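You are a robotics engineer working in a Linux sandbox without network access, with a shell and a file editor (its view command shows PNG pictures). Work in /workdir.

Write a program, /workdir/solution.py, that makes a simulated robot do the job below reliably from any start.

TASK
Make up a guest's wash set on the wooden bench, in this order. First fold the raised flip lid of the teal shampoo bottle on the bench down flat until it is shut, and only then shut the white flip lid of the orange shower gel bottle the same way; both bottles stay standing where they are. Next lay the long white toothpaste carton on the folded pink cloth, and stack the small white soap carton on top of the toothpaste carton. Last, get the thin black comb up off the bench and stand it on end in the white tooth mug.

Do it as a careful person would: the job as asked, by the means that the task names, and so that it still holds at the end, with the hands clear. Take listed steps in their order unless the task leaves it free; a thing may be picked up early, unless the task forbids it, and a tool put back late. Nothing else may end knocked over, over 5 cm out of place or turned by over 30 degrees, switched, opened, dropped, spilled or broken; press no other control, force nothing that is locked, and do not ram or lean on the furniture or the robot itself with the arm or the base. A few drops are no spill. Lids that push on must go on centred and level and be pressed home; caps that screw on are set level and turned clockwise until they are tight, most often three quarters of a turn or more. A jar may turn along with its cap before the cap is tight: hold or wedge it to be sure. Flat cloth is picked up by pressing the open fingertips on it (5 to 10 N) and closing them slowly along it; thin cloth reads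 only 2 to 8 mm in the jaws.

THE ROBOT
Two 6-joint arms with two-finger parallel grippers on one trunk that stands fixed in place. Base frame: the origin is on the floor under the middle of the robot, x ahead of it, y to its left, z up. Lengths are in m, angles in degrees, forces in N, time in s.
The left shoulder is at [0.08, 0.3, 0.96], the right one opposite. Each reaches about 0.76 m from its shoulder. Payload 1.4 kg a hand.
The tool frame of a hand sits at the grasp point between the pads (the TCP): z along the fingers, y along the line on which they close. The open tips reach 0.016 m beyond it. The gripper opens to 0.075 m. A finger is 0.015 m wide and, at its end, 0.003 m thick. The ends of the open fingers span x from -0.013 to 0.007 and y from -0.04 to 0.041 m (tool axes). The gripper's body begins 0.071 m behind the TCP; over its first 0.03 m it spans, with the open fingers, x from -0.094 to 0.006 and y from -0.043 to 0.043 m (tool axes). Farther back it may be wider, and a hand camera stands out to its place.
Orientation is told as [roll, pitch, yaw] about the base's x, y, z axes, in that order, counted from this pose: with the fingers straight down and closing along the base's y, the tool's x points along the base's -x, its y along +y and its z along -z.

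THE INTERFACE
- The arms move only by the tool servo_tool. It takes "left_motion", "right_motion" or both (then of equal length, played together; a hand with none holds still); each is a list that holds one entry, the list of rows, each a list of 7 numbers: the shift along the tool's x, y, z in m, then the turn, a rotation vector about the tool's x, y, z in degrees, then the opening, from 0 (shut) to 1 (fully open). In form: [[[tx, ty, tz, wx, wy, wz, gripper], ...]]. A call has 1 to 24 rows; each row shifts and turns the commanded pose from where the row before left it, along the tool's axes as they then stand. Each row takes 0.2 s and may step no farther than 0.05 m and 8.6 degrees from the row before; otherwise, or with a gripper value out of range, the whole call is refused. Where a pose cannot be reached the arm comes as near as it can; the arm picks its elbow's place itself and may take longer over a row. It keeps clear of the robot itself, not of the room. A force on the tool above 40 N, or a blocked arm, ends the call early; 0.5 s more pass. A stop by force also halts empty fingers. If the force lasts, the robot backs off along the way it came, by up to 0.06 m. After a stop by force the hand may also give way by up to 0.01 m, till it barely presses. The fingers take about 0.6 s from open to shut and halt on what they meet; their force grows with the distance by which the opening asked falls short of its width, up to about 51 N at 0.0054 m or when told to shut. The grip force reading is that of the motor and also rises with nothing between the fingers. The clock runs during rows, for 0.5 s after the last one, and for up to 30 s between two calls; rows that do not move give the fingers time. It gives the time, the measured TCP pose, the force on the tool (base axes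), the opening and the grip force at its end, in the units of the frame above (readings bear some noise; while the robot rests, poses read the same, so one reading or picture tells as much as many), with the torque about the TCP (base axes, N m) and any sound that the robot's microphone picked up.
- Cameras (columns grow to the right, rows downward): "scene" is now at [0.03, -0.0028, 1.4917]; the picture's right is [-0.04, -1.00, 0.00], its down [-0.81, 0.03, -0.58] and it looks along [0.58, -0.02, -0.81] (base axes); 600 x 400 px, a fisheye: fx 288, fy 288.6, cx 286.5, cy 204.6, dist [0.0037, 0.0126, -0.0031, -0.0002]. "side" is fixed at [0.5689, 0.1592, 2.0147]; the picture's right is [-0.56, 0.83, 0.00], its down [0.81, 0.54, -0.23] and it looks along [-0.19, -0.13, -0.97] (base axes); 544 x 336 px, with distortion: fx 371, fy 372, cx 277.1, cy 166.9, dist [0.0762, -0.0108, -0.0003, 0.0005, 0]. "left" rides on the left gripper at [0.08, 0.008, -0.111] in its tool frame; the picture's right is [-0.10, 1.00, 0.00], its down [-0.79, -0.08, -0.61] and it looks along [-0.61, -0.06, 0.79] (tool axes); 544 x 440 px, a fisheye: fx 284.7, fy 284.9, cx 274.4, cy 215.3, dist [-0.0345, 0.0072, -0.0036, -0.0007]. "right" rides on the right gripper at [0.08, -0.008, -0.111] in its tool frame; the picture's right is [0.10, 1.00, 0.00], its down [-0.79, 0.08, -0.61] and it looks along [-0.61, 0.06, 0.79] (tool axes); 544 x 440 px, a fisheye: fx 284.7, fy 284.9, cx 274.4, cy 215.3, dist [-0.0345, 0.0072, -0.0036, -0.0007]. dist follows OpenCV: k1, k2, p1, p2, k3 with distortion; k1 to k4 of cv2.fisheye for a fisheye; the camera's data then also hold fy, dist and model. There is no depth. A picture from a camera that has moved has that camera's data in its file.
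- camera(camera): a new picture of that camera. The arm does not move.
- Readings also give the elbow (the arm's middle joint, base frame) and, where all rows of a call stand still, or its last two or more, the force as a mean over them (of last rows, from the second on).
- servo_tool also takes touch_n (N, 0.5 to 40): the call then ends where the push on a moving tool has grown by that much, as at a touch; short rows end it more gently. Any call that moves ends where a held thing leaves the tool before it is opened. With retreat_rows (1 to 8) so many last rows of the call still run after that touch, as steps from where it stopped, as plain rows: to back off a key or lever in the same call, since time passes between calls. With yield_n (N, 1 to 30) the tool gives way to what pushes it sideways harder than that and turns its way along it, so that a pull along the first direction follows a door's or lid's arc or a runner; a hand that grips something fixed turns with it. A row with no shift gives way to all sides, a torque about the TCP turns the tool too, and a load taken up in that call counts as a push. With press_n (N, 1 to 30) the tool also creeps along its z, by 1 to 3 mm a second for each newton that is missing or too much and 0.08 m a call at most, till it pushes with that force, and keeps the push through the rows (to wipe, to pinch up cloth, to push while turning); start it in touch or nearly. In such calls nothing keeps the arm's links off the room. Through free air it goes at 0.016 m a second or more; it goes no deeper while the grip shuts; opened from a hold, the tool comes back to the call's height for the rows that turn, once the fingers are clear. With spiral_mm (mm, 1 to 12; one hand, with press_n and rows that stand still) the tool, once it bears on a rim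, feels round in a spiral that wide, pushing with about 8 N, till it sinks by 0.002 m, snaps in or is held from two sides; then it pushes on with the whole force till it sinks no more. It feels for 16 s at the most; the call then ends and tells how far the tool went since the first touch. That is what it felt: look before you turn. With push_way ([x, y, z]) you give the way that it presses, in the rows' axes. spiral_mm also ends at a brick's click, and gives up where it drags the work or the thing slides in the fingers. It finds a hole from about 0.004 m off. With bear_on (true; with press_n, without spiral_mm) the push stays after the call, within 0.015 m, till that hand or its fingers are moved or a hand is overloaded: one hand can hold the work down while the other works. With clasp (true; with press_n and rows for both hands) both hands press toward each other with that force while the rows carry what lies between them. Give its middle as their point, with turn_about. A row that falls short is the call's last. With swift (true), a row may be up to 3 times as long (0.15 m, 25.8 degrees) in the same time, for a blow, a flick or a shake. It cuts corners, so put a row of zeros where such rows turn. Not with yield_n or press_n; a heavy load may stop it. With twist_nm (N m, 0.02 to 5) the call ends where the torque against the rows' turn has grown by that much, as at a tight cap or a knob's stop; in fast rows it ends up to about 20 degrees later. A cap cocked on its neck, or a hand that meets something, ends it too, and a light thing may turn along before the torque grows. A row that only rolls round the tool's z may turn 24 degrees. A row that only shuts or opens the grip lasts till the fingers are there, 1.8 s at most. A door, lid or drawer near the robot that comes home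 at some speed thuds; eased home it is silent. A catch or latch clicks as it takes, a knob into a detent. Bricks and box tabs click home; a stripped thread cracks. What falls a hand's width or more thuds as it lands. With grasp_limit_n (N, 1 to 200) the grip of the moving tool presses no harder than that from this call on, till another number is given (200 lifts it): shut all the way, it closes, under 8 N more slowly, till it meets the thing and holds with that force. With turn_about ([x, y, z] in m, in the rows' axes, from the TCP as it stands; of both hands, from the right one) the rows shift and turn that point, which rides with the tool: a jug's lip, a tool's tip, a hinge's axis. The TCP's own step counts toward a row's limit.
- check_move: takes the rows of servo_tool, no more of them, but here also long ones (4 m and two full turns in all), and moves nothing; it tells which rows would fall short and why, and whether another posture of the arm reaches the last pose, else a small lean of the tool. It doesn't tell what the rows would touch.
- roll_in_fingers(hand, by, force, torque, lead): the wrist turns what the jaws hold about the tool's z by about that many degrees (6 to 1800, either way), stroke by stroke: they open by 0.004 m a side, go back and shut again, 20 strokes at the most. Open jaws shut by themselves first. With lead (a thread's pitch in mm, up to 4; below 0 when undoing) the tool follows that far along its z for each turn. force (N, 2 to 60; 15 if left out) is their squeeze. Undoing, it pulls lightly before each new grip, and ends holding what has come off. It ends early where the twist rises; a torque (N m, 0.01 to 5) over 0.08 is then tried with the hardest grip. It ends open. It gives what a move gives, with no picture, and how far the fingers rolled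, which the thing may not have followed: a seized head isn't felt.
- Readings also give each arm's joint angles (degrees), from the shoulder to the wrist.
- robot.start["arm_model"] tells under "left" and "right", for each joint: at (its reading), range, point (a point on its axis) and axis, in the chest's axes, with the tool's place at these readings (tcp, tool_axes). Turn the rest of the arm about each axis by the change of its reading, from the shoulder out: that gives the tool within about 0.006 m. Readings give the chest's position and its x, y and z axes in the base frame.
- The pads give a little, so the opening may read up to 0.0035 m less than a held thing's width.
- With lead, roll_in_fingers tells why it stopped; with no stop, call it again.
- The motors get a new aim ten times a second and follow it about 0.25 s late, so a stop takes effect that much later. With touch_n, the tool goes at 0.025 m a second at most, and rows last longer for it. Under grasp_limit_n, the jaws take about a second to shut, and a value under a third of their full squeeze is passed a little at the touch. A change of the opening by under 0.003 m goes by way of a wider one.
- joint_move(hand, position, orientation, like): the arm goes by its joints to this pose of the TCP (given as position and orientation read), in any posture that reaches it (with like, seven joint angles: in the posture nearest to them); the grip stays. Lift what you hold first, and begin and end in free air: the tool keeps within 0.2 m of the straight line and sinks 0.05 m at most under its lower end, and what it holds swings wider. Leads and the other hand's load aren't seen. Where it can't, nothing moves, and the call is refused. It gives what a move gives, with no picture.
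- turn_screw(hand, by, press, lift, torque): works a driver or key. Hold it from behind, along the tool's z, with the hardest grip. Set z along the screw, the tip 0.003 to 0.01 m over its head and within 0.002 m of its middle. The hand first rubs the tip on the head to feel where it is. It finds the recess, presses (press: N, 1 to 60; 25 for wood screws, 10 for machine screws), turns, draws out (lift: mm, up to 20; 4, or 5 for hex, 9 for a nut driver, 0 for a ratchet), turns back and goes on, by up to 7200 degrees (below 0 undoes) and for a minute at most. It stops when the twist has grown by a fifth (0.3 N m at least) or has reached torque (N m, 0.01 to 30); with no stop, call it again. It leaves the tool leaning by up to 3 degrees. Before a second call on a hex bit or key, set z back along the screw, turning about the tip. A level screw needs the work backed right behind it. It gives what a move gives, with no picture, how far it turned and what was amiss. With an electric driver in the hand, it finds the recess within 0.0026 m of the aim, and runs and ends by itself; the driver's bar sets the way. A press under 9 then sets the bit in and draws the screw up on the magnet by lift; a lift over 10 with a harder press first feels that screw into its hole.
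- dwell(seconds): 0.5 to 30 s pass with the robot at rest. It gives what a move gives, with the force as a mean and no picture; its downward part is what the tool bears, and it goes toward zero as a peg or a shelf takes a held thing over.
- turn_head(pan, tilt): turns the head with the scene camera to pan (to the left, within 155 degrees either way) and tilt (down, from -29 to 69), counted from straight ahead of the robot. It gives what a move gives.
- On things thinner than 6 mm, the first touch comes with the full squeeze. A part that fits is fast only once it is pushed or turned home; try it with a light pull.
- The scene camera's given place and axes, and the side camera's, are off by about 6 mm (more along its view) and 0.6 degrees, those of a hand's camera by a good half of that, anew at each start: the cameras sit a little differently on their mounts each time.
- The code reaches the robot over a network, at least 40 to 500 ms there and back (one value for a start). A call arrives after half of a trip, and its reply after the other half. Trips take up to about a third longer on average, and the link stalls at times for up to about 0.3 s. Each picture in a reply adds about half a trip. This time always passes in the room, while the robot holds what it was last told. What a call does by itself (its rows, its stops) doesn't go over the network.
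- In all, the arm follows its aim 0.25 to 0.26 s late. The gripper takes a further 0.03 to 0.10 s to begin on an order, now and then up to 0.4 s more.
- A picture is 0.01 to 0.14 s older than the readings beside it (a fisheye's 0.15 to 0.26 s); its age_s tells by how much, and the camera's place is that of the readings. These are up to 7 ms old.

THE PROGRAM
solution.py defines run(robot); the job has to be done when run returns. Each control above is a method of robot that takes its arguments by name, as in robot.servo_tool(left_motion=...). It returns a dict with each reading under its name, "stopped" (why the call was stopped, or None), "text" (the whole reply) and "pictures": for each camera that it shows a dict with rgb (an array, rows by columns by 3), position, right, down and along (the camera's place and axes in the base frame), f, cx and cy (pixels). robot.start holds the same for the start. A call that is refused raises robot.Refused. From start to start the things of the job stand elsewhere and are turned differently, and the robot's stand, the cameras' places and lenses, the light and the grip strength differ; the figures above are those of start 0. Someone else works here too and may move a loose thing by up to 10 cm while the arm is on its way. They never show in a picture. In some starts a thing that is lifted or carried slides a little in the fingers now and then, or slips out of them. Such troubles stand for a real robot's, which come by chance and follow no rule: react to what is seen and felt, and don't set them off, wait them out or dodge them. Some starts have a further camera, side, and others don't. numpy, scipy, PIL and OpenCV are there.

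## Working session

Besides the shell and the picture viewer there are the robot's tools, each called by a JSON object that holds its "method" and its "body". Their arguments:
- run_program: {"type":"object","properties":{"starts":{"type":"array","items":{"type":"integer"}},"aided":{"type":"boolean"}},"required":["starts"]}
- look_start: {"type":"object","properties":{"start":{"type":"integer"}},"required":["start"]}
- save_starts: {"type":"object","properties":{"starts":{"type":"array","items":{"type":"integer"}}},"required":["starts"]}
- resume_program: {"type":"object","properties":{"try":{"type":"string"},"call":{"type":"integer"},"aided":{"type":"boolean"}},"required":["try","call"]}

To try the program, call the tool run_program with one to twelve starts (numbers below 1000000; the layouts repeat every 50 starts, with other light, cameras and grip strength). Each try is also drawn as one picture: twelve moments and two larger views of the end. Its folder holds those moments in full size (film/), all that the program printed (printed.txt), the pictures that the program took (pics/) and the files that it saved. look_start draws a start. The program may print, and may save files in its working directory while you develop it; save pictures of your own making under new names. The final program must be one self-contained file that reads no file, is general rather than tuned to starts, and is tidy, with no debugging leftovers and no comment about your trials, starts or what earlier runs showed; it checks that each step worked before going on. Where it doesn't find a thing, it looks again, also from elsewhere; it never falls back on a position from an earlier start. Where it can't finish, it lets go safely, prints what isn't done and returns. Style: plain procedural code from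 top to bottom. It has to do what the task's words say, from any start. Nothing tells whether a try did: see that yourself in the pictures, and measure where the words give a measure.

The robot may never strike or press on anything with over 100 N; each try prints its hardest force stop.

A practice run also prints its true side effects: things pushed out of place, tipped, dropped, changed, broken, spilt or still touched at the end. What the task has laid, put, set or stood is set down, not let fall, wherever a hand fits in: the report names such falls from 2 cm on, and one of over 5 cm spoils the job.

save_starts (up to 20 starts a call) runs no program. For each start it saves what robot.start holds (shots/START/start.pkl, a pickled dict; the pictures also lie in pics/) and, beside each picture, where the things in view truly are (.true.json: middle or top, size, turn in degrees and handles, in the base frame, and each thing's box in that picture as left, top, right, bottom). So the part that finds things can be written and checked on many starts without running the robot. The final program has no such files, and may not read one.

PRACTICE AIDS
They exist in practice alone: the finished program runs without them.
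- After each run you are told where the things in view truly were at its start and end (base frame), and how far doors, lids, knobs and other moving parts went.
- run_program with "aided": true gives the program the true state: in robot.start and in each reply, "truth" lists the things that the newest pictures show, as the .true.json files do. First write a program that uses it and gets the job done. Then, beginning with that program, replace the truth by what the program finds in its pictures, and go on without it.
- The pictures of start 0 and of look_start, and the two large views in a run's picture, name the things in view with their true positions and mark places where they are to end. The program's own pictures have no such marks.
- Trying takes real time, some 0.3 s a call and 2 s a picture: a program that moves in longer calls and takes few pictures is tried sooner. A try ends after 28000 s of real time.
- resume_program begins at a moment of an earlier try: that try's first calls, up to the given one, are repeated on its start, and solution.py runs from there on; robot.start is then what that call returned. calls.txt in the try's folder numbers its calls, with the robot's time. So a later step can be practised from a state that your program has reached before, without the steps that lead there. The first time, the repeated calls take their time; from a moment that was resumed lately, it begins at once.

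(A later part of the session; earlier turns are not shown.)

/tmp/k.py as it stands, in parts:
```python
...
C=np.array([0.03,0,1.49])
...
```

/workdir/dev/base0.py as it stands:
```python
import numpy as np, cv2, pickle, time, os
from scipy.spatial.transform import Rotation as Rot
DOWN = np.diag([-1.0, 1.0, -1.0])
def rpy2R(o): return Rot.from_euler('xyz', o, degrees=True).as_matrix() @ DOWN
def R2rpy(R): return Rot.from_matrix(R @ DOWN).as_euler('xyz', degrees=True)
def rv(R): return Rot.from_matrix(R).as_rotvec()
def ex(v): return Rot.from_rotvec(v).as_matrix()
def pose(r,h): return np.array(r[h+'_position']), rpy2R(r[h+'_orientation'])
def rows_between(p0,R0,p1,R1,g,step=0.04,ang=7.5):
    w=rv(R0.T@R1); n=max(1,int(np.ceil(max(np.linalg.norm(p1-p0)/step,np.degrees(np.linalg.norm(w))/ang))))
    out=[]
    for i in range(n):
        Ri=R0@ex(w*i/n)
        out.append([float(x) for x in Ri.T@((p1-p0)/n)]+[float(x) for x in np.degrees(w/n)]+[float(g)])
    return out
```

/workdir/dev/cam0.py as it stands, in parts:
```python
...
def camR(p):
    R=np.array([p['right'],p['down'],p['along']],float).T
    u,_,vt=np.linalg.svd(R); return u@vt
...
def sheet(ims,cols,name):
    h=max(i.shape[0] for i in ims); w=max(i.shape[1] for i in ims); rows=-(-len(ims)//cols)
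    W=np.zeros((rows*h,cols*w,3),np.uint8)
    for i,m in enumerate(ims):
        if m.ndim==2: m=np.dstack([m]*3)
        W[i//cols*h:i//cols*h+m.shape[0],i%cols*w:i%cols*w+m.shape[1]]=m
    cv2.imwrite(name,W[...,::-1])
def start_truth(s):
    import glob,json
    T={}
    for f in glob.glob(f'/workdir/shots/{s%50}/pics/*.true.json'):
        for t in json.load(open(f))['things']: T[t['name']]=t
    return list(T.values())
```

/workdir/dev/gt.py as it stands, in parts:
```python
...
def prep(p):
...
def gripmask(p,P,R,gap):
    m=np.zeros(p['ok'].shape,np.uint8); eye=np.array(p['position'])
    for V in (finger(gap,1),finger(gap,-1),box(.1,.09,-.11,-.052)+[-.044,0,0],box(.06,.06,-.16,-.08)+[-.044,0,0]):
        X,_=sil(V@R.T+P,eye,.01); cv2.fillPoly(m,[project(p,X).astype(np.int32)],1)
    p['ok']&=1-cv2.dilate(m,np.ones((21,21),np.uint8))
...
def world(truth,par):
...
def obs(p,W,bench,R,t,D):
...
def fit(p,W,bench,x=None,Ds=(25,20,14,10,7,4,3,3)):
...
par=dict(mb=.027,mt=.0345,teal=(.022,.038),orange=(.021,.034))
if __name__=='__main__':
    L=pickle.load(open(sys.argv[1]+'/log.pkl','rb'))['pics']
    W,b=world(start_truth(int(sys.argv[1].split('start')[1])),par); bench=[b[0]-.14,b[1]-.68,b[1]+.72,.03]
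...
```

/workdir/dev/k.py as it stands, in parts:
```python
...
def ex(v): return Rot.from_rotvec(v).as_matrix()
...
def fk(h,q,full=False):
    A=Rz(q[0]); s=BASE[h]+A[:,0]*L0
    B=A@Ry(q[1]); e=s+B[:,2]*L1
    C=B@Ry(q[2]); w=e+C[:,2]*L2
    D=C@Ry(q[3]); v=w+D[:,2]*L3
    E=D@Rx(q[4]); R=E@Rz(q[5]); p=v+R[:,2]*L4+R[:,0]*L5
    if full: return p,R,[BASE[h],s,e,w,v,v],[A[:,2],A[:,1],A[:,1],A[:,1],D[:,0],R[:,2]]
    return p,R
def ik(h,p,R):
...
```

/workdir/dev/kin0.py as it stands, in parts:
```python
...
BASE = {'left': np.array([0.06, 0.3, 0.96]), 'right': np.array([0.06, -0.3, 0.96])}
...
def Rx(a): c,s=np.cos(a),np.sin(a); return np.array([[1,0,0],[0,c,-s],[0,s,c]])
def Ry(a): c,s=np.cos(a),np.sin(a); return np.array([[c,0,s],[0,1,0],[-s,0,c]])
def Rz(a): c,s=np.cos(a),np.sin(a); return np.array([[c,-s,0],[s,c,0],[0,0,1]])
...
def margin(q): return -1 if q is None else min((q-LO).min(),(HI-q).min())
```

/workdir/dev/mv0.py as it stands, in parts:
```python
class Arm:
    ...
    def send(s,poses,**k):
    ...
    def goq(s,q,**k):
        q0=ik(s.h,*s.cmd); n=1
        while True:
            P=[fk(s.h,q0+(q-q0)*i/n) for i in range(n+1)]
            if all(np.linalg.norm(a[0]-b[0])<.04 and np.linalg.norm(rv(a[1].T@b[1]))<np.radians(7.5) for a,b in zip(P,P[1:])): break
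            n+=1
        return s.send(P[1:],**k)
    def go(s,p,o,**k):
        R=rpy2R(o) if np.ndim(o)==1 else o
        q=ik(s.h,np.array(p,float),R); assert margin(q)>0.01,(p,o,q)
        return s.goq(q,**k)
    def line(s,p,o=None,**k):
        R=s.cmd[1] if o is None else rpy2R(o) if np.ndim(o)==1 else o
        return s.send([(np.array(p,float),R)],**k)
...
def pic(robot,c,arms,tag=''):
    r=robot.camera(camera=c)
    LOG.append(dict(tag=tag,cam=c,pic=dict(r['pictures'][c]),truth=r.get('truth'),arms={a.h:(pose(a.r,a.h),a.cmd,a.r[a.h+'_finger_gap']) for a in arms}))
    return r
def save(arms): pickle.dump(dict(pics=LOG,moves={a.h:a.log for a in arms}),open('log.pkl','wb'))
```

View /workdir/view/a.png

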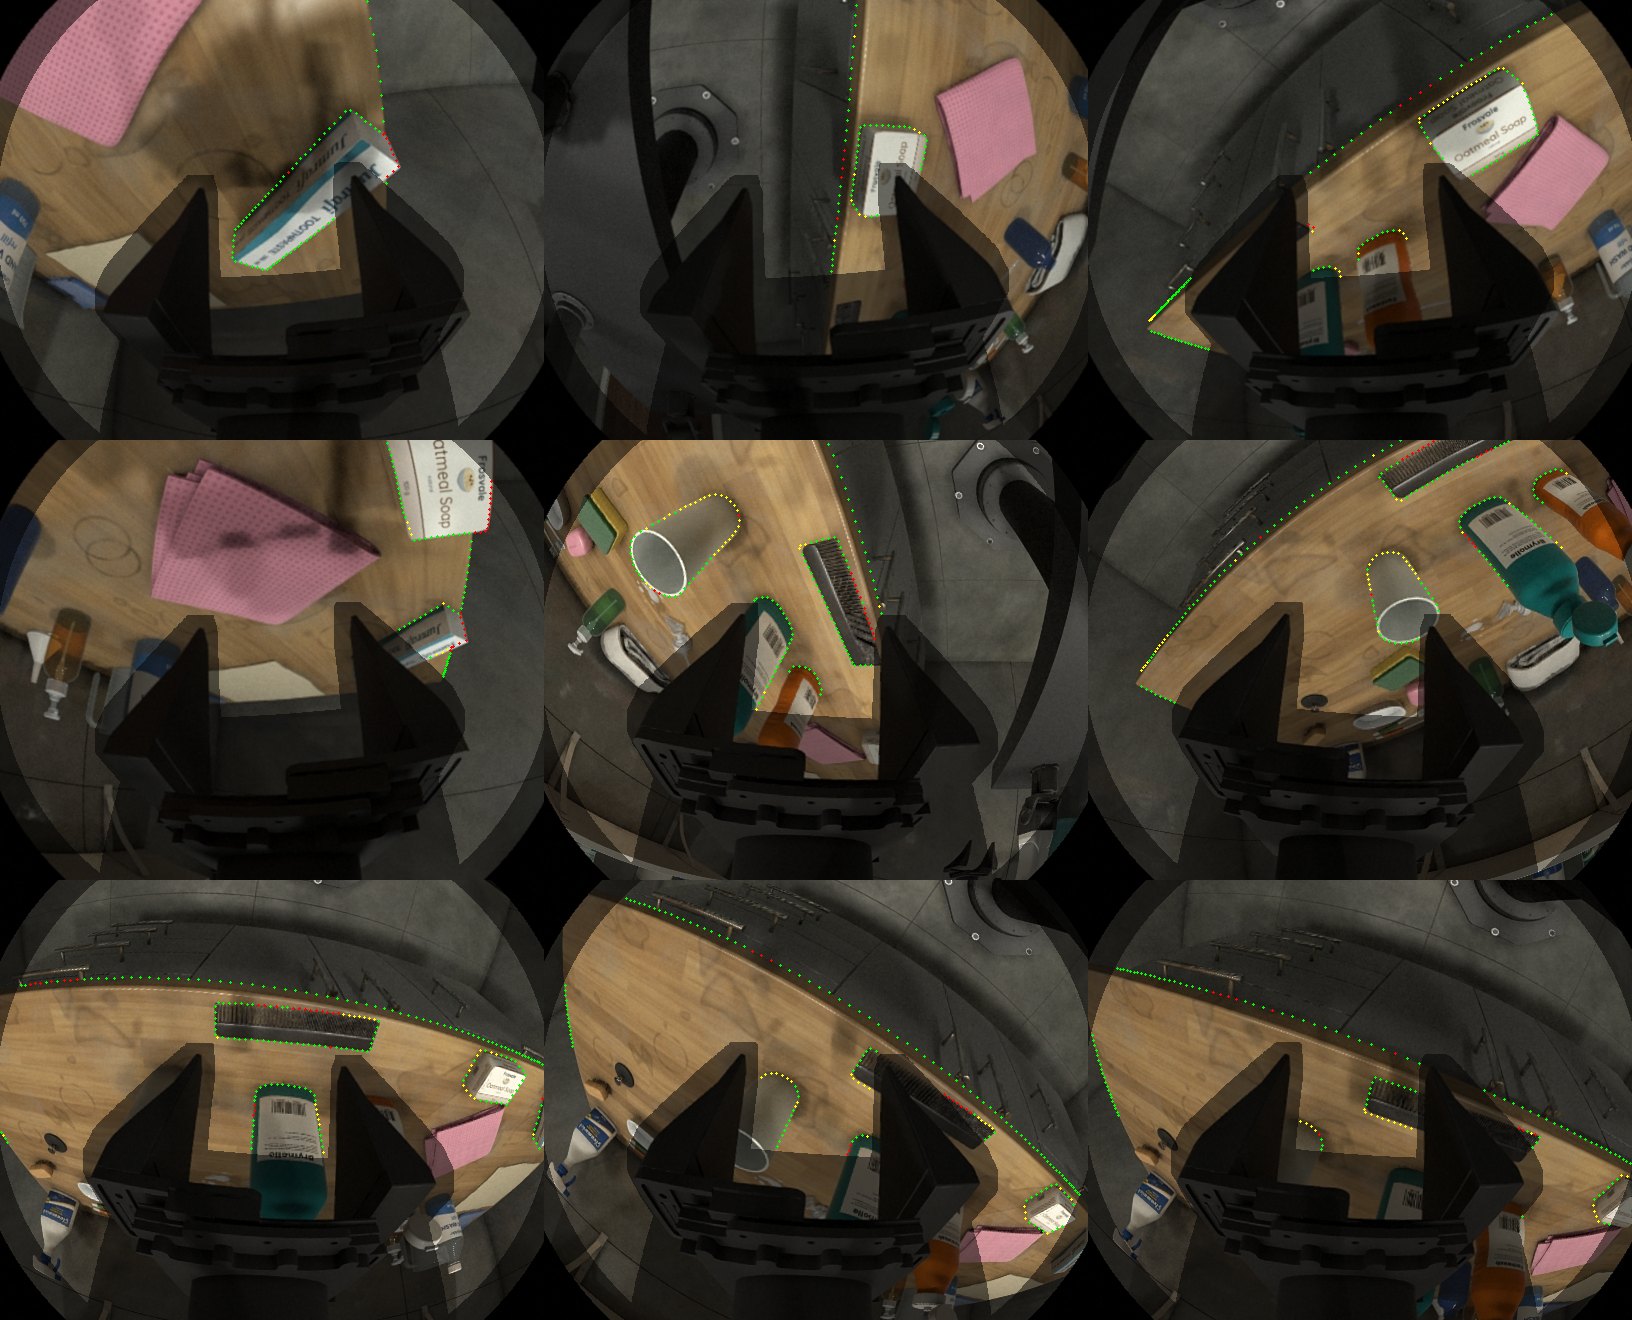

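```bash
cd /workdir; cat > dev/t7.py <<'E'
import sys; sys.path.insert(0,'dev')
from gt import *
par['mb']=.0285; par['mt']=.035
run=sys.argv[1]
L=[e for e in pickle.load(open(run+'/log.pkl','rb'))['pics'] if e['tag']=='hand']
W,b=world(start_truth(int(run.split('start')[1])),par); bench=[b[0]-.13,b[1]+.1-.765,b[1]+.1+.765,.03]
names=[w[0] for w in W]+['front','left','right']
rows=[]
for i,e in enumerate(L):
    p=e['pic']; prep(p); (P,R),cmd,gap=e['arms'][e['cam']]; gripmask(p,P,R,gap)
    x,O,sd=fit(p,W,bench); t=np.array(p['position'])+x[:3]
    O=obs(p,W,bench,ex(x[3:])@camR(p),t,3)
    rows.append((e['cam'],P,R,t,x,O))
def torque(h,q):
    p,R,J,A=fk(h,q,True); ms=[((J[1]+J[2])/2,1.2),((J[2]+J[3])/2,.9),((J[3]+J[4])/2,.5),(J[4],.4),(J[4]+R[:,2]*.07,.6)]
    return np.array([sum(np.cross(c-J[j],[0,0,-9.81*m])@A[j] for c,m in ms[[0,0,1,2,3,4][j]:]) for j in range(6)])
def solve(sq,sag,sp=0.0001,verbose=False):
    n=len(L); nb=2*18; no=len(names)*8; N=nb+no+12*n
    sig=np.r_[np.tile(np.r_[[.04]*6,[.004]*3,[.007]*3,np.array([0,.003,.005,.02,.03,0])*sag+1e-9],2),np.tile([.0006,.0006,.0003,.002,.002,.008,.0007,1e-6],len(names)),np.tile(np.r_[[sq]*6,[sp]*3,[sp*5]*3],n)]
    for k in range(len(W),len(names)): sig[nb+8*k:nb+8*k+8]=[.003,.003,.003,1e-5,1e-5,1e-5,1e-5,1e-6]
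    Js=[];ds=[];Ms=[]
    for i,(h,P,R,t,x,O) in enumerate(rows):
        q=ik(h,P,R); _,_,Jp,A=fk(h,q,True); Tj=np.array([np.r_[np.cross(a,t-o),a] for a,o in zip(A,Jp)]).T
        M=np.zeros((6,N)); o=18*(h=='right'); M[:,o:o+6]=Tj; M[:3,o+6:o+9]=R; M[3:,o+9:o+12]=R; M[:,o+12:o+18]=Tj*torque(h,q)
        k=nb+no+12*i; M[:,k:k+6]=Tj; M[:,k+6:k+12]=np.eye(6); M[:3,k+9:k+12]=np.array([np.cross(a,t-P) for a in np.eye(3)]).T; Ms.append(M)
        for nme,X,G,d,_,_,_ in O:
            Jc=-np.c_[G,np.cross(X-t,G)]; J=Jc@M; k=names.index(nme); c=np.concatenate(W[k][2]).mean(0) if k<len(W) else np.zeros(3)
            J[:,nb+8*k:nb+8*k+7]=np.c_[G,np.cross(X-c,G),np.linalg.norm(G,axis=1)]
            Js.append(J); ds.append(d+Jc@x)
    J=np.concatenate(Js); d=np.concatenate(ds); z=np.zeros(N)
    for it in range(25):
        s=max(.5,4*.7**it); r=d-J@z; w=1/(1+(r/s)**2)/s**2*.5
        z=np.linalg.solve(J.T@(J*w[:,None])+np.diag(sig**-2),J.T@(w*d))
    r=d-J@z; print('sq %.2f sag %d sp %.1f: median |r| %.3f cost %.0f prior %.0f'%(np.degrees(sq),sag,sp*1000,np.median(abs(r)),np.log1p((r/.5)**2).sum()*.5,((z/sig)**2).sum()))
    if verbose:
        for o in(0,18): print(' off',np.degrees(z[o:o+6]),'mount',z[o+6:o+9]*1000,np.degrees(z[o+9:o+12]),'sag',np.degrees(z[o+12:o+18]))
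        for k,nme in enumerate(names): print('  ',nme,z[nb+8*k:nb+8*k+3]*1000,np.degrees(z[nb+8*k+3:nb+8*k+6]),round(z[nb+8*k+6]*1000,2))
        for i,(h,P,R,t,x,O) in enumerate(rows):
            y=Ms[i]@z; k=nb+no+12*i; print('  ',h[0],np.degrees(ik(h,P,R)).round(0),'res',np.degrees(z[k:k+6]).round(1),(z[k+6:k+9]*1000).round(1),np.degrees(z[k+9:k+12]).round(1),'rot',np.degrees(y[3:]).round(1),'tcp',((y[:3]+np.cross(y[3:],P-t))*1000).round(0))
for sq,sag,sp in((1e-5,0,1e-5),(1e-5,1,1e-5),(.002,1,1e-5),(.005,1,1e-5),(.01,1,1e-5),(1e-5,1,.001),(1e-5,1,.002)): solve(sq,sag,sp)
solve(.005,1,.001,True)
E
time python3 dev/t7.py runs/004_start0
```

```text
sq 0.00 sag 0 sp 0.0: median |r| 0.534 cost 2456 prior 254
sq 0.00 sag 1 sp 0.0: median |r| 0.518 cost 2329 prior 147
sq 0.11 sag 1 sp 0.0: median |r| 0.238 cost 1350 prior 179
sq 0.29 sag 1 sp 0.0: median |r| 0.228 cost 1283 prior 96
sq 0.57 sag 1 sp 0.0: median |r| 0.227 cost 1264 prior 68
sq 0.00 sag 1 sp 1.0: median |r| 0.227 cost 1292 prior 140
sq 0.00 sag 1 sp 2.0: median |r| 0.227 cost 1251 prior 88
sq 0.29 sag 1 sp 1.0: median |r| 0.226 cost 1264 prior 87
 off [-0.72  0.73 -0.02  0.29 -1.8   1.03] mount [-3.23 -0.77  3.4 ] [ 0.22 -0.03  0.07] sag [ 0.   -0.03  0.02  0.23 -1.71 -0.  ]
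 off [-0.53  1.07 -1.21  1.3  -0.33 -0.32] mount [ 1.42  2.42 -2.49] [ 0.16 -0.11 -0.05] sag [ 0.   -0.    0.04  0.32  0.05  0.  ]
   soap box [ 0.33 -0.06  0.85] [ 0.11  0.06 -0.02] -2.11
   toothpaste box [0.31 0.39 0.  ] [ 0.06 -0.09 -0.16] -0.26
   comb [ 0.12 -0.04 -0.13] [ 0.05  0.02 -0.01] -0.54
   mug [-0.09  0.04  0.37] [ 0.08 -0.    0.05] 0.18
   shampoo bottle [-0.98 -0.17 -0.34] [-0.01 -0.09 -0.11] -0.54
   shower gel bottle [-0.65  0.05 -0.8 ] [ 0.01 -0.04  0.05] -0.2
   front [1.48 0.   0.58] [-0.  0.  0.] -0.0
   left [ 0.   -1.92 -2.46] [-0. -0. -0.] -0.0
   right [ 0.   -1.04  2.81] [-0. -0. -0.] 0.0
   l [ 12.  26.  65.  80. -12. -67.] res [-0.3 -0.   0.   0.1  0.2  0. ] [ 0.1 -0.5  0.2] [-0.1  0.1 -0. ] rot [ 1.5  1.5 -1.9] tcp [-1.  1. -6.]
   l [ 8.  5. 88. 67. 10. 14.] res [ 0.1 -0.  -0.   0.1  0.1 -0.1] [ 0.1 -0.1  0.3] [-0.1  0.1  0.1] rot [ 1.4  1.2 -0.9] tcp [ 2. -1. -5.]
   l [-3. 48. 17. 87. -2. 34.] res [ 0.  -0.   0.1  0.1  0.1 -0.1] [-0.2 -0.   0.1] [-0.1  0.1  0. ] rot [ 1.8  1.3 -0.8] tcp [ 1. -4. -6.]
   l [-29.  -8.  95.  84. -10.  51.] res [ 0.1  0.1  0.1 -0.  -0.1 -0. ] [ 0.3  0.2 -0.2] [0. 0. 0.] rot [ 2.5  0.4 -1.3] tcp [ 2.  0. -5.]
   l [  2.   6.  83.  91.   3. -38.] res [-0.1 -0.1 -0.  -0.   0.2  0.1] [-0.2 -0.2  0.1] [-0.2 -0.1 -0.1] rot [ 1.2  0.5 -2.1] tcp [ 1.  2. -6.]
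   l [-35.   7.  84.  74.  -3.  -2.] res [ 0.1  0.1  0.1 -0.  -0.4  0.2] [ 0.2  0.4 -0.3] [ 0.2 -0.2 -0.1] rot [ 2.7 -0.5 -1.4] tcp [ 3.  2. -7.]
   l [-4. 30. 63. 67. 13. -2.] res [-0.1  0.  -0.1 -0.   0.  -0. ] [ 0.4 -0.2  0.1] [ 0.   0.1 -0. ] rot [ 1.8  0.6 -1.3] tcp [ 2. -3. -7.]
   l [ 11.  23.  66.  80.   9. -37.] res [-0.   0.1 -0.1 -0.1  0.   0. ] [ 0.6  0.1 -0.1] [-0.   0.1 -0.1] rot [ 1.5  0.9 -1.6] tcp [ 3.  1. -9.]
   l [ -8.  27.  50.  85. -11.  26.] res [-0.  -0.  -0.   0.1  0.1 -0. ] [-0.  -0.1  0.2] [-0.1  0.1  0. ] rot [ 1.9  1.  -1.2] tcp [ 2. -2. -4.]
   l [-16.  37.  46.  87. -28. -85.] res [ 0.3 -0.1 -0.2 -0.  -0.1 -0.2] [ 0.4 -0.1  0.4] [0.1 0.1 0.3] rot [ 2.5  0.1 -0.6] tcp [ 3.  7. -1.]
   l [ 3. 17. 84. 69.  3. 12.] res [-0.1 -0.  -0.1  0.   0.2 -0. ] [ 0.2 -0.2  0.3] [-0.2  0.1 -0. ] rot [ 1.3  1.  -1.7] tcp [ 2. -2. -5.]
   l [ -9.  -8. 107.  59.  -2. -46.] res [-0.1 -0.1  0.1 -0.1 -0.  -0. ] [-0.4 -0.4 -0.5] [ 0.1 -0.3  0.1] rot [ 2.2  0.2 -1.1] tcp [ 2.  3. -7.]
   l [-40.  23.  71.  95. -17. -50.] res [ 0.2  0.1  0.   0.  -0.2  0.1] [0.6 0.3 0.1] [ 0.1  0.1 -0. ] rot [ 2.2 -0.3 -2. ] tcp [ 6.  5. -5.]
   l [-22.  -3. 104.  60.  -4. -38.] res [-0.1 -0.   0.1 -0.1 -0.2  0.2] [-0.2  0.3 -0.5] [ 0.1 -0.3 -0.2] rot [ 2.5 -0.1 -1.6] tcp [ 2.  3. -7.]
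   r [ 27.  -3.  91.  70.   5. -40.] res [-0.1  0.1  0.  -0.  -0.  -0. ] [ 0.2 -0.2 -0.3] [0.1 0.  0. ] rot [-0.5  1.4 -0.1] tcp [-3. -4. -1.]
   r [ 32.  -2.  93.  71.   8. -36.] res [-0.1  0.1  0.1 -0.1  0.  -0. ] [ 0.3 -0.3 -0.4] [ 0.1 -0.1  0. ] rot [-0.6  1.2 -0.2] tcp [-3. -4. -1.]
   r [ 8. 14. 65. 92. -1.  8.] res [ 0.2  0.  -0.1  0.  -0.1  0. ] [0.3 0.4 0.4] [0.  0.1 0. ] rot [0.  1.4 0. ] tcp [-2.  1.  2.]
   r [ 5.  3. 70. 88.  2. 44.] res [ 0.2  0.1  0.  -0.  -0.2  0.1] [ 0.1  0.4 -0.1] [ 0.2 -0.   0. ] rot [0.3 1.6 0. ] tcp [-2.  2.  0.]
   r [26. 19. 61. 94.  1. 23.] res [-0.1 -0.  -0.   0.   0.1  0. ] [ 0.  -0.2  0. ] [-0.1 -0.  -0.1] rot [-0.7  1.2 -0.4] tcp [-1. -2.  1.]
   r [  3.   2.  91.  79.  -1. -71.] res [ 0.2 -0.1 -0.1  0.  -0.1 -0.1] [-0.   0.1  0.2] [0.1 0.  0.1] rot [0.4 1.1 0.3] tcp [-4. -1.  2.]
   r [25. 12. 78. 86. 18.  3.] res [-0.1  0.1 -0.1 -0.1 -0.   0. ] [0.4 0.1 0.1] [-0.   0.1 -0.1] rot [-0.4  1.4 -0.3] tcp [-2. -0.  1.]
   r [15.  8. 77. 85. -8. -8.] res [ 0.2  0.1 -0.   0.   0.1  0.1] [0.1 0.6 0.1] [-0.2  0.1 -0.1] rot [-0.5  1.3 -0.1] tcp [-3.  0.  2.]
   r [17. -6. 91. 66. -5. 27.] res [-0.   0.1  0.1 -0.  -0.   0. ] [-0.  -0.1 -0.3] [ 0.1 -0.   0. ] rot [-0.4  1.5 -0.2] tcp [-3. -1. -0.]
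   r [24.  2. 88. 74. 17.  4.] res [-0.   0.1  0.  -0.1 -0.1  0.1] [ 0.1  0.  -0.2] [ 0.1 -0.  -0.1] rot [-0.4  1.4 -0.3] tcp [-3. -0. -0.]
   r [27. 17. 80. 86. 15. 18.] res [-0.1 -0.1 -0.1 -0.1  0.1  0. ] [ 0.2 -0.2  0.1] [ 0.  -0.1 -0. ] rot [-0.4  0.9 -0.3] tcp [-0. -0.  2.]
   r [-11.   0.  97.  71.  -9. -56.] res [ 0.1 -0.2 -0.   0.1 -0.  -0.2] [-0.6 -0.2  0.5] [ 0.1 -0.1  0.3] rot [0.5 0.9 0.5] tcp [-5. -1.  3.]
   r [30.  1. 93. 70. -9. 23.] res [-0.1 -0.1  0.1  0.2  0.2 -0. ] [-0.4 -0.3  0.1] [-0.2 -0.1 -0.1] rot [-1.1  1.2 -0.3] tcp [-3. -3.  2.]
   r [37.  2. 92. 71. 14. -7.] res [-0.2  0.   0.1  0.1  0.1  0. ] [ 0.1 -0.2  0.1] [-0.1  0.  -0. ] rot [-1.   1.3 -0.3] tcp [-3. -3.  0.]
real	0m7.802s
user	0m10.670s
sys	0m0.308s
```

```bash
cd /workdir
cat > dev/exp3.py <<'E'
OFF={'right':np.radians([-0.53,1.07,-1.21,1.3,-0.33,-0.32]),'left':np.radians([-0.72,0.73,-0.02,0.29,-1.8,1.03])}
def tocmd(h,p,R):
    q=ik(h,np.array(p,float),R); assert margin(q)>.03,(p,q); return fk(h,q-OFF[h])
def true(a): return fk(a.h,ik(a.h,*pose(a.r,a.h))+OFF[a.h])
def tilt(t,yaw=0,roll=0): return Rz(np.radians(yaw))@Ry(np.radians(-t))@Rx(np.radians(roll))@DOWN
def th(r,n): return [t for t in r['truth'] if t['name']==n][0]
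def out(*a): print(*a,file=F,flush=True)
F=open('out.txt','w')
def run(robot):
    A={h:Arm(robot,h) for h in BASE}; arms=list(A.values()); L,a=arms
    for b in arms:
        b.line(b.cmd[0]+[0,0,.1]); b.goq(np.radians([70 if b.h=='left' else -70,0,85,85,0,0]))
    r=pic(robot,'scene',arms,'scene')
    R=tilt(65); tip=np.array([.003,0,.016])
    a.g=.13
    a.go(*tocmd('right',[.33,-.3,1.12],R))
    for n in ('shampoo bottle flip lid','shower gel bottle flip lid'):
        piv=np.array(th(r,n)['pivot'])
        def at(x,z): return tocmd('right',piv+[x,0,z]-R@tip,R)
        a.go(*at(-.06,.06)); pic(robot,'right',arms,'hand')
        a.go(*at(-.04,.028)); pic(robot,'right',arms,'hand')
        path=[(-.02,.028),(-.01,.031),(0,.033),(.01,.032),(.02,.027),(.027,.02),(.03,.014),(.03,.01),(.03,.006),(.03,.002),(.03,-.002),(.03,-.006),(.03,-.01),(.03,-.014),(.03,-.018)]
        for i,(x,z) in enumerate(path):
            a.send([at(x,z)]); p,Rt=true(a)
            rr=pic(robot,'side',arms,'side') if i%2==0 else a.r
            out(n[:7],x,z,'tip',((p+Rt@tip-piv)*1000).round(1),'F',a.r['right_ft_force'],a.r['stopped'],[(t['now'],t['pivot']) for t in rr['truth'] if t['name']==n],{k:v for k,v in a.r.items() if k not in robot.start and 'allow' not in k})
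            if 'click' in a.r['text']: break
        pic(robot,'right',arms,'hand')
        a.line(*at(.03,.04)); a.line(*at(-.06,.06)); rr=pic(robot,'right',arms,'hand'); out([(t['now'],t['pivot']) for t in rr['truth'] if t['name']==n])
    save(arms)
E
cat dev/base0.py dev/kin0.py dev/mv0.py dev/exp3.py > solution.py
```

```text
(no output)
```

{"method": "run_program", "body": {"starts": [0], "aided": true}}

```text
start 0: the program ran to its end; ended at 45 s after 47 calls; force stops 0; side effects: none; picture: runs/005_start0/film.png
truly, at the start (base frame, m): shampoo bottle flip lid middle [0.478, -0.1, 1.064], turned to 110.0 degrees (shut 0.0, open 150.0); shower gel bottle flip lid middle [0.48, 0.02, 1.044], turned to 110.0 degrees (shut 0.0, open 150.0); toothpaste box middle [0.464, 0.471, 0.869], turned 40.0 degrees; folded cleaning cloth middle [0.575, 0.254, 0.86], turned 33.0 degrees; soap box middle [0.415, 0.2, 0.867], turned 90.0 degrees; comb middle [0.409, -0.104, 0.852], turned -87.0 degrees; tooth mug middle [0.512, -0.249, 0.9], turned 41.0 degrees; shampoo bottle middle [0.51, -0.1, 0.947], turned 90.0 degrees; shower gel bottle middle [0.51, 0.02, 0.938], turned 90.0 degrees; cleaning cupboard drawer middle [0.681, 0.49, 0.729], slid to 0.0 (shut 0.0, open 0.575); soap bottle middle [0.72, 0.08, 0.906], turned -90.0 degrees; sponge middle [0.72, -0.34, 0.866]; soap refill bottle middle [0.81, 0.36, 0.951], turned -100.0 degrees; soap pump head middle [0.71, -0.11, 0.864], slid to -0.0 (shut 0.0, open 0.012); bottle cap middle [0.81, 0.36, 1.048], turned -100.0 degrees
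truly, at the end (base frame, m): shampoo bottle flip lid middle [0.51, -0.1, 1.05], turned to -0.0 degrees (shut 0.0, open 150.0); shower gel bottle flip lid middle [0.51, 0.02, 1.03], turned to -0.0 degrees (shut 0.0, open 150.0); toothpaste box middle [0.464, 0.471, 0.869], turned 40.0 degrees; folded cleaning cloth middle [0.575, 0.254, 0.86], turned 33.0 degrees; soap box middle [0.415, 0.2, 0.867], turned 90.0 degrees; comb middle [0.409, -0.104, 0.852], turned -87.0 degrees; tooth mug middle [0.512, -0.249, 0.9], turned 41.0 degrees; shower gel bottle middle [0.51, 0.02, 0.938], turned 90.0 degrees; shampoo bottle middle [0.51, -0.1, 0.947], turned 90.0 degrees; soap bottle middle [0.72, 0.08, 0.906], turned -90.0 degrees; soap pump middle [0.742, -0.041, 0.866], turned -30.0 degrees; soap pump head middle [0.71, -0.11, 0.864], slid to -0.0 (shut 0.0, open 0.012)
truly, parts that move: shampoo bottle flip lid turns from 0 (shut) to 150 (open) degrees: 110 at the start, -0 to 110 on the way, -0 at the end; shower gel bottle flip lid turns from 0 (shut) to 150 (open) degrees: 110 at the start, -0 to 110 on the way, -0 at the end; cleaning cupboard drawer slides from 0 (shut) to 575 (open) mm: 0 at the start, 0 to 0 on the way, 0 at the end; soap pump head slides from 0 (shut) to 12 (open) mm: -0 at the start, -0 to -0 on the way, -0 at the end
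```

```bash
cd /workdir; cat runs/005_start0/out.txt; cat > dev/t8.py <<'E'
import sys; sys.path.insert(0,'dev')
from cam0 import *
L=pickle.load(open(sys.argv[1]+'/log.pkl','rb'))['pics']
sheet([e['pic']['rgb'] for e in L if e['tag']=='hand'][:9],int(sys.argv[2]),'view/a.png')
E
python3 dev/t8.py runs/005_start0 4
```

```text
shampoo -0.02 0.028 tip [-23.4   0.8  21.7] F [-4.0, -2.3, -2.8] None [(110.0, [0.489, -0.1, 1.046])] {}
shampoo -0.01 0.031 tip [-12.5   1.7  28.4] F [-3.9, -2.0, -3.2] None [(93.5, [0.49, -0.1, 1.046])] {}
shampoo 0 0.033 tip [-3.1  0.6 30.1] F [-4.0, -2.5, -3.4] None [(77.7, [0.49, -0.1, 1.046])] {}
shampoo 0.01 0.032 tip [ 6.7  0.7 29.3] F [-4.3, -3.3, -3.5] None [(60.8, [0.49, -0.1, 1.046])] {}
shampoo 0.02 0.027 tip [17.7  0.2 25.1] F [-5.1, -3.5, -2.9] None [(30.0, [0.49, -0.1, 1.046])] {}
shampoo 0.027 0.02 tip [24.7 -0.4 18.9] F [-3.8, -1.0, -1.3] None [(8.4, [0.49, -0.1, 1.046])] {}
shampoo 0.03 0.014 tip [29.5  1.6 17.8] F [-3.1, -0.6, -0.3] None [(-0.0, [0.49, -0.1, 1.046])] {'heard': 'click'}
[(-0.0, [0.49, -0.1, 1.046])]
shower  -0.02 0.028 tip [-23.5  -2.6  26.8] F [-0.7, 2.3, 1.4] None [(110.0, [0.49, 0.02, 1.027])] {}
shower  -0.01 0.031 tip [-12.2  -2.   33.7] F [-2.8, -4.4, -2.6] None [(94.6, [0.491, 0.02, 1.027])] {}
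shower  0 0.033 tip [-2.1 -0.6 36.8] F [-3.1, -4.0, -2.6] None [(80.4, [0.49, 0.02, 1.027])] {}
shower  0.01 0.032 tip [ 7.2 -1.4 34.7] F [-3.9, -3.7, -2.0] None [(66.3, [0.49, 0.02, 1.027])] {}
shower  0.02 0.027 tip [17.2 -1.4 29.3] F [-4.0, -2.8, -3.2] None [(41.3, [0.491, 0.02, 1.027])] {}
shower  0.027 0.02 tip [24.9 -2.2 22.9] F [-3.4, -2.8, -1.1] None [(20.7, [0.491, 0.02, 1.027])] {}
shower  0.03 0.014 tip [28.2 -0.2 21. ] F [-0.9, -0.4, 2.3] None [(14.8, [0.491, 0.02, 1.027])] {}
shower  0.03 0.01 tip [28.8 -0.7 17.6] F [1.9, 3.4, 2.6] None [(6.9, [0.491, 0.02, 1.027])] {}
shower  0.03 0.006 tip [29.4  0.3 14.3] F [0.6, 1.0, 2.8] None [(-0.0, [0.491, 0.02, 1.027])] {'heard': 'click'}
[(-0.0, [0.491, 0.02, 1.027])]
```

View /workdir/view/a.png

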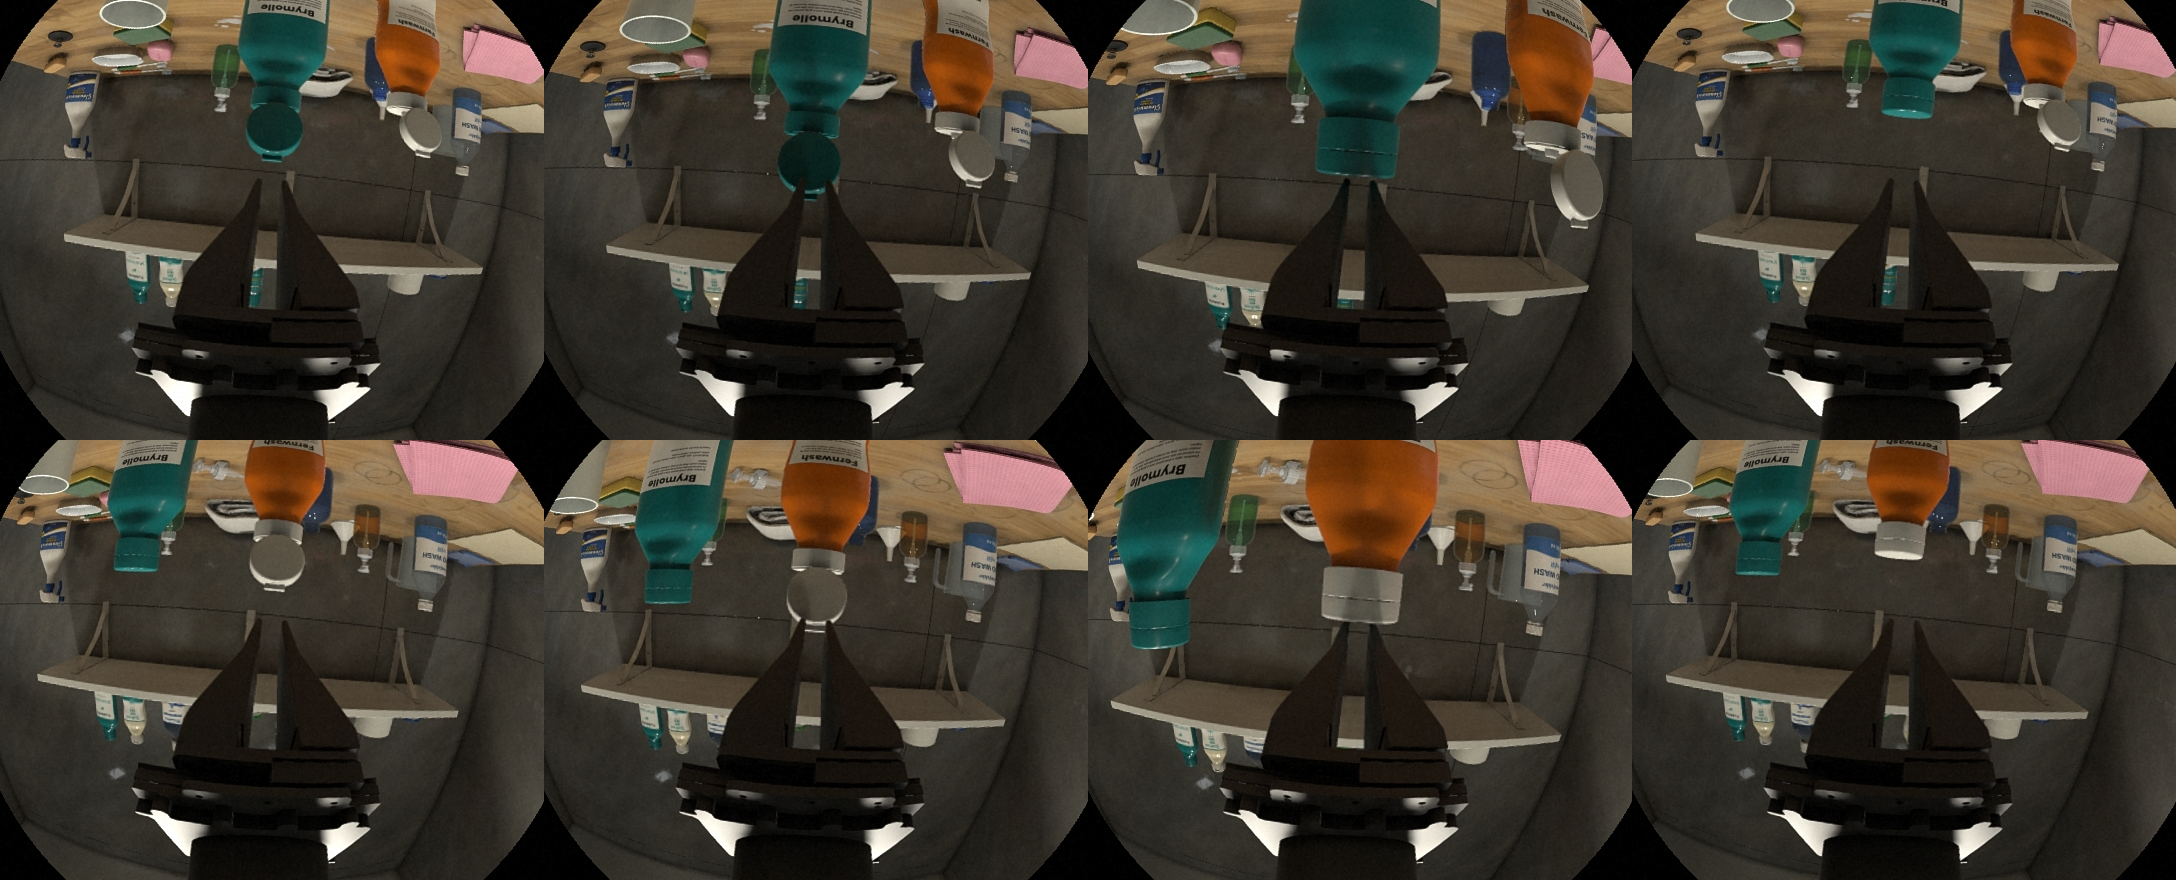

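```bash
cd /workdir
python3 - <<'E'
s=open('/workdir/dev/exp3.py').read()
open('/workdir/dev/exp_head.py','w').write(s[:s.index('def run(')]+'''def setup(robot):
    A={h:Arm(robot,h) for h in BASE}; arms=list(A.values())
    for b in arms:
        b.line(b.cmd[0]+[0,0,.1]); b.goq(np.radians([70 if b.h=='left' else -70,0,85,85,0,0]))
    return arms,pic(robot,'scene',arms,'scene')
def state(a,tag,tip=np.array([0,0,.016])):
    p,R=true(a); h=a.h
    out(tag,'tip',((p+R@tip)*1000).round(1),'rpy',R2rpy(R).round(1),'lag',((pose(a.r,h)[0]-a.cmd[0])*1000).round(1),'F',a.r[h+'_ft_force'],'gap',a.r[h+'_finger_gap'],a.r[h+'_grip_force'],a.r['stopped'],a.r.get('heard'))
def obj(r,n):
    t=[t for t in r['truth'] if t['name']==n]
    out('   ',n,t and {k:t[0].get(k) for k in('centre','yaw','tilt','foot_top_z')})
def grip(a,g,n=1,**k):
    a.g=g; a.r=a.robot.servo_tool(**{a.h+'_motion':[[[0,0,0,0,0,0,g]]*n]},**k)
''')
E
cat > dev/exp4.py <<'E'
def run(robot):
    arms,r=setup(robot); L,a=arms
    c=th(r,'comb'); yaw=c['yaw']; ax=Rz(np.radians(yaw))[:,0]; C=np.array(c['centre'])
    a.go(*tocmd('right',[.33,-.3,1.0],tilt(0)))
    def pick(beta,roll,limit,depth=.007,keep=False):
        R=tilt(-beta,yaw,0); R=ex(ax*np.radians(roll))@R
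        low=min((R@np.array(v))[2] for v in([-.004,0,.016],[.007,0,.016]))
        G=C+ax*.06; G[2]=.85; tipxy=R@np.array([0,0,.016]); tipxy[2]=low
        at=lambda z:tocmd('right',G+[0,0,z]-tipxy,R)
        a.g=.75
        a.go(*at(.06)); a.line(*at(.015)); state(a,'hover'); pic(robot,'right',arms,'hand')
        for z in(.006,.002,-.002,-depth): a.line(*at(z)); state(a,'z%.3f'%z)
        grip(a,0,2,grasp_limit_n=limit); state(a,'shut'); obj(pic(robot,'side',arms),'comb')
        a.line(*at(.03)); state(a,'lift'); obj(pic(robot,'right',arms,'hand'),'comb')
        if keep: return R,G-tipxy
        a.line(*at(.0)); grip(a,.75); a.line(*at(.06)); r=pic(robot,'side',arms); obj(r,'comb'); C[:]=th(r,'comb')['centre']
    pick(25,0,200); pick(25,3,200); pick(10,-3,15)
    R,P=pick(25,0,30,keep=True)
    end=R.T@(C-ax*.0875-P); out('end in tool',end)
    a.line(*tocmd('right',P+[-.04,-.05,.12],R))
    M=np.array(th(r,'tooth mug')['centre']); R2=tilt(65,20)
    a.go(*tocmd('right',[.36,-.3,1.12],R2)); state(a,'up'); obj(pic(robot,'right',arms,'hand'),'comb')
    at=lambda z:tocmd('right',np.array([M[0],M[1],z])-R2@end,R2)
    a.go(*at(.975)); obj(pic(robot,'right',arms,'hand'),'comb')
    for z in (.93,.88,.868,.862,.857,.852):
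        a.line(*at(z)); state(a,'z%.3f'%z)
    obj(pic(robot,'right',arms,'hand'),'comb')
    grip(a,.9,2); state(a,'open'); obj(pic(robot,'right',arms,'hand'),'comb')
    a.line(a.cmd[0]+[-.03,0,.06]); obj(pic(robot,'right',arms,'hand'),'comb')
    save(arms)
E
cat dev/base0.py dev/kin0.py dev/mv0.py dev/exp_head.py dev/exp4.py > solution.py
```

```text
(no output)
```

{"method": "run_program", "body": {"starts": [0], "aided": true}}

```text
start 0: the program ran to its end; ended at 87 s after 78 calls; force stops 0; side effects: tumbler was pushed out of place; picture: runs/006_start0/film.png
truly, at the start (base frame, m): shampoo bottle flip lid middle [0.478, -0.1, 1.064], turned to 110.0 degrees (shut 0.0, open 150.0); shower gel bottle flip lid middle [0.48, 0.02, 1.044], turned to 110.0 degrees (shut 0.0, open 150.0); toothpaste box middle [0.464, 0.471, 0.869], turned 40.0 degrees; folded cleaning cloth middle [0.575, 0.254, 0.86], turned 33.0 degrees; soap box middle [0.415, 0.2, 0.867], turned 90.0 degrees; comb middle [0.409, -0.104, 0.852], turned -87.0 degrees; tooth mug middle [0.512, -0.249, 0.9], turned 41.0 degrees; shampoo bottle middle [0.51, -0.1, 0.947], turned 90.0 degrees; shower gel bottle middle [0.51, 0.02, 0.938], turned 90.0 degrees; cleaning cupboard drawer middle [0.681, 0.49, 0.729], slid to 0.0 (shut 0.0, open 0.575); soap bottle middle [0.72, 0.08, 0.906], turned -90.0 degrees; sponge middle [0.72, -0.34, 0.866]; soap refill bottle middle [0.81, 0.36, 0.951], turned -100.0 degrees; soap pump head middle [0.71, -0.11, 0.864], slid to -0.0 (shut 0.0, open 0.012); bottle cap middle [0.81, 0.36, 1.048], turned -100.0 degrees
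truly, at the end (base frame, m): shampoo bottle flip lid middle [0.478, -0.1, 1.064], turned to 110.0 degrees (shut 0.0, open 150.0); shower gel bottle flip lid middle [0.48, 0.02, 1.044], turned to 110.0 degrees (shut 0.0, open 150.0); toothpaste box middle [0.464, 0.471, 0.869], turned 40.0 degrees; folded cleaning cloth middle [0.575, 0.254, 0.86], turned 33.0 degrees; soap box middle [0.415, 0.2, 0.867], turned 90.0 degrees; comb middle [0.509, -0.247, 0.937], turned -159.0 degrees; tooth mug middle [0.554, -0.251, 0.9], turned 72.0 degrees; shampoo bottle middle [0.51, -0.1, 0.947], turned 90.0 degrees; shower gel bottle middle [0.51, 0.02, 0.938], turned 90.0 degrees; sponge middle [0.72, -0.34, 0.866]; soap pump head middle [0.71, -0.11, 0.864], slid to -0.0 (shut 0.0, open 0.012); soap pump middle [0.742, -0.041, 0.866], turned -30.0 degrees; soap pump head middle [0.863, -0.198, 0.99], slid to -0.0 (shut 0.0, open 0.012); soap pump middle [0.87, -0.2, 0.915], turned 160.0 degrees; basin plug middle [0.71, -0.54, 0.863], turned 90.0 degrees; soap bottle middle [0.87, -0.2, 0.906], turned 160.0 degrees
truly, parts that move: shampoo bottle flip lid turns from 0 (shut) to 150 (open) degrees: 110 at the start, 110 to 110 on the way, 110 at the end; shower gel bottle flip lid turns from 0 (shut) to 150 (open) degrees: 110 at the start, 110 to 110 on the way, 110 at the end; cleaning cupboard drawer slides from 0 (shut) to 575 (open) mm: 0 at the start, 0 to 0 on the way, 0 at the end; soap pump head slides from 0 (shut) to 12 (open) mm: -0 at the start, -0 to -0 on the way, -0 at the end; right soap cupboard door turns from 0 (shut) to 108 (open) degrees: 0 at the start, 0 to 0 on the way, 0 at the end; top drawer chest drawer slides from 0 (shut) to 575 (open) mm: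 0 at the start, 0 to 0 on the way, 0 at the end; pump sleeve turns from 0 (shut) to 360 (open) degrees: 0 at the start, 0 to 0 on the way, 0 at the end
```

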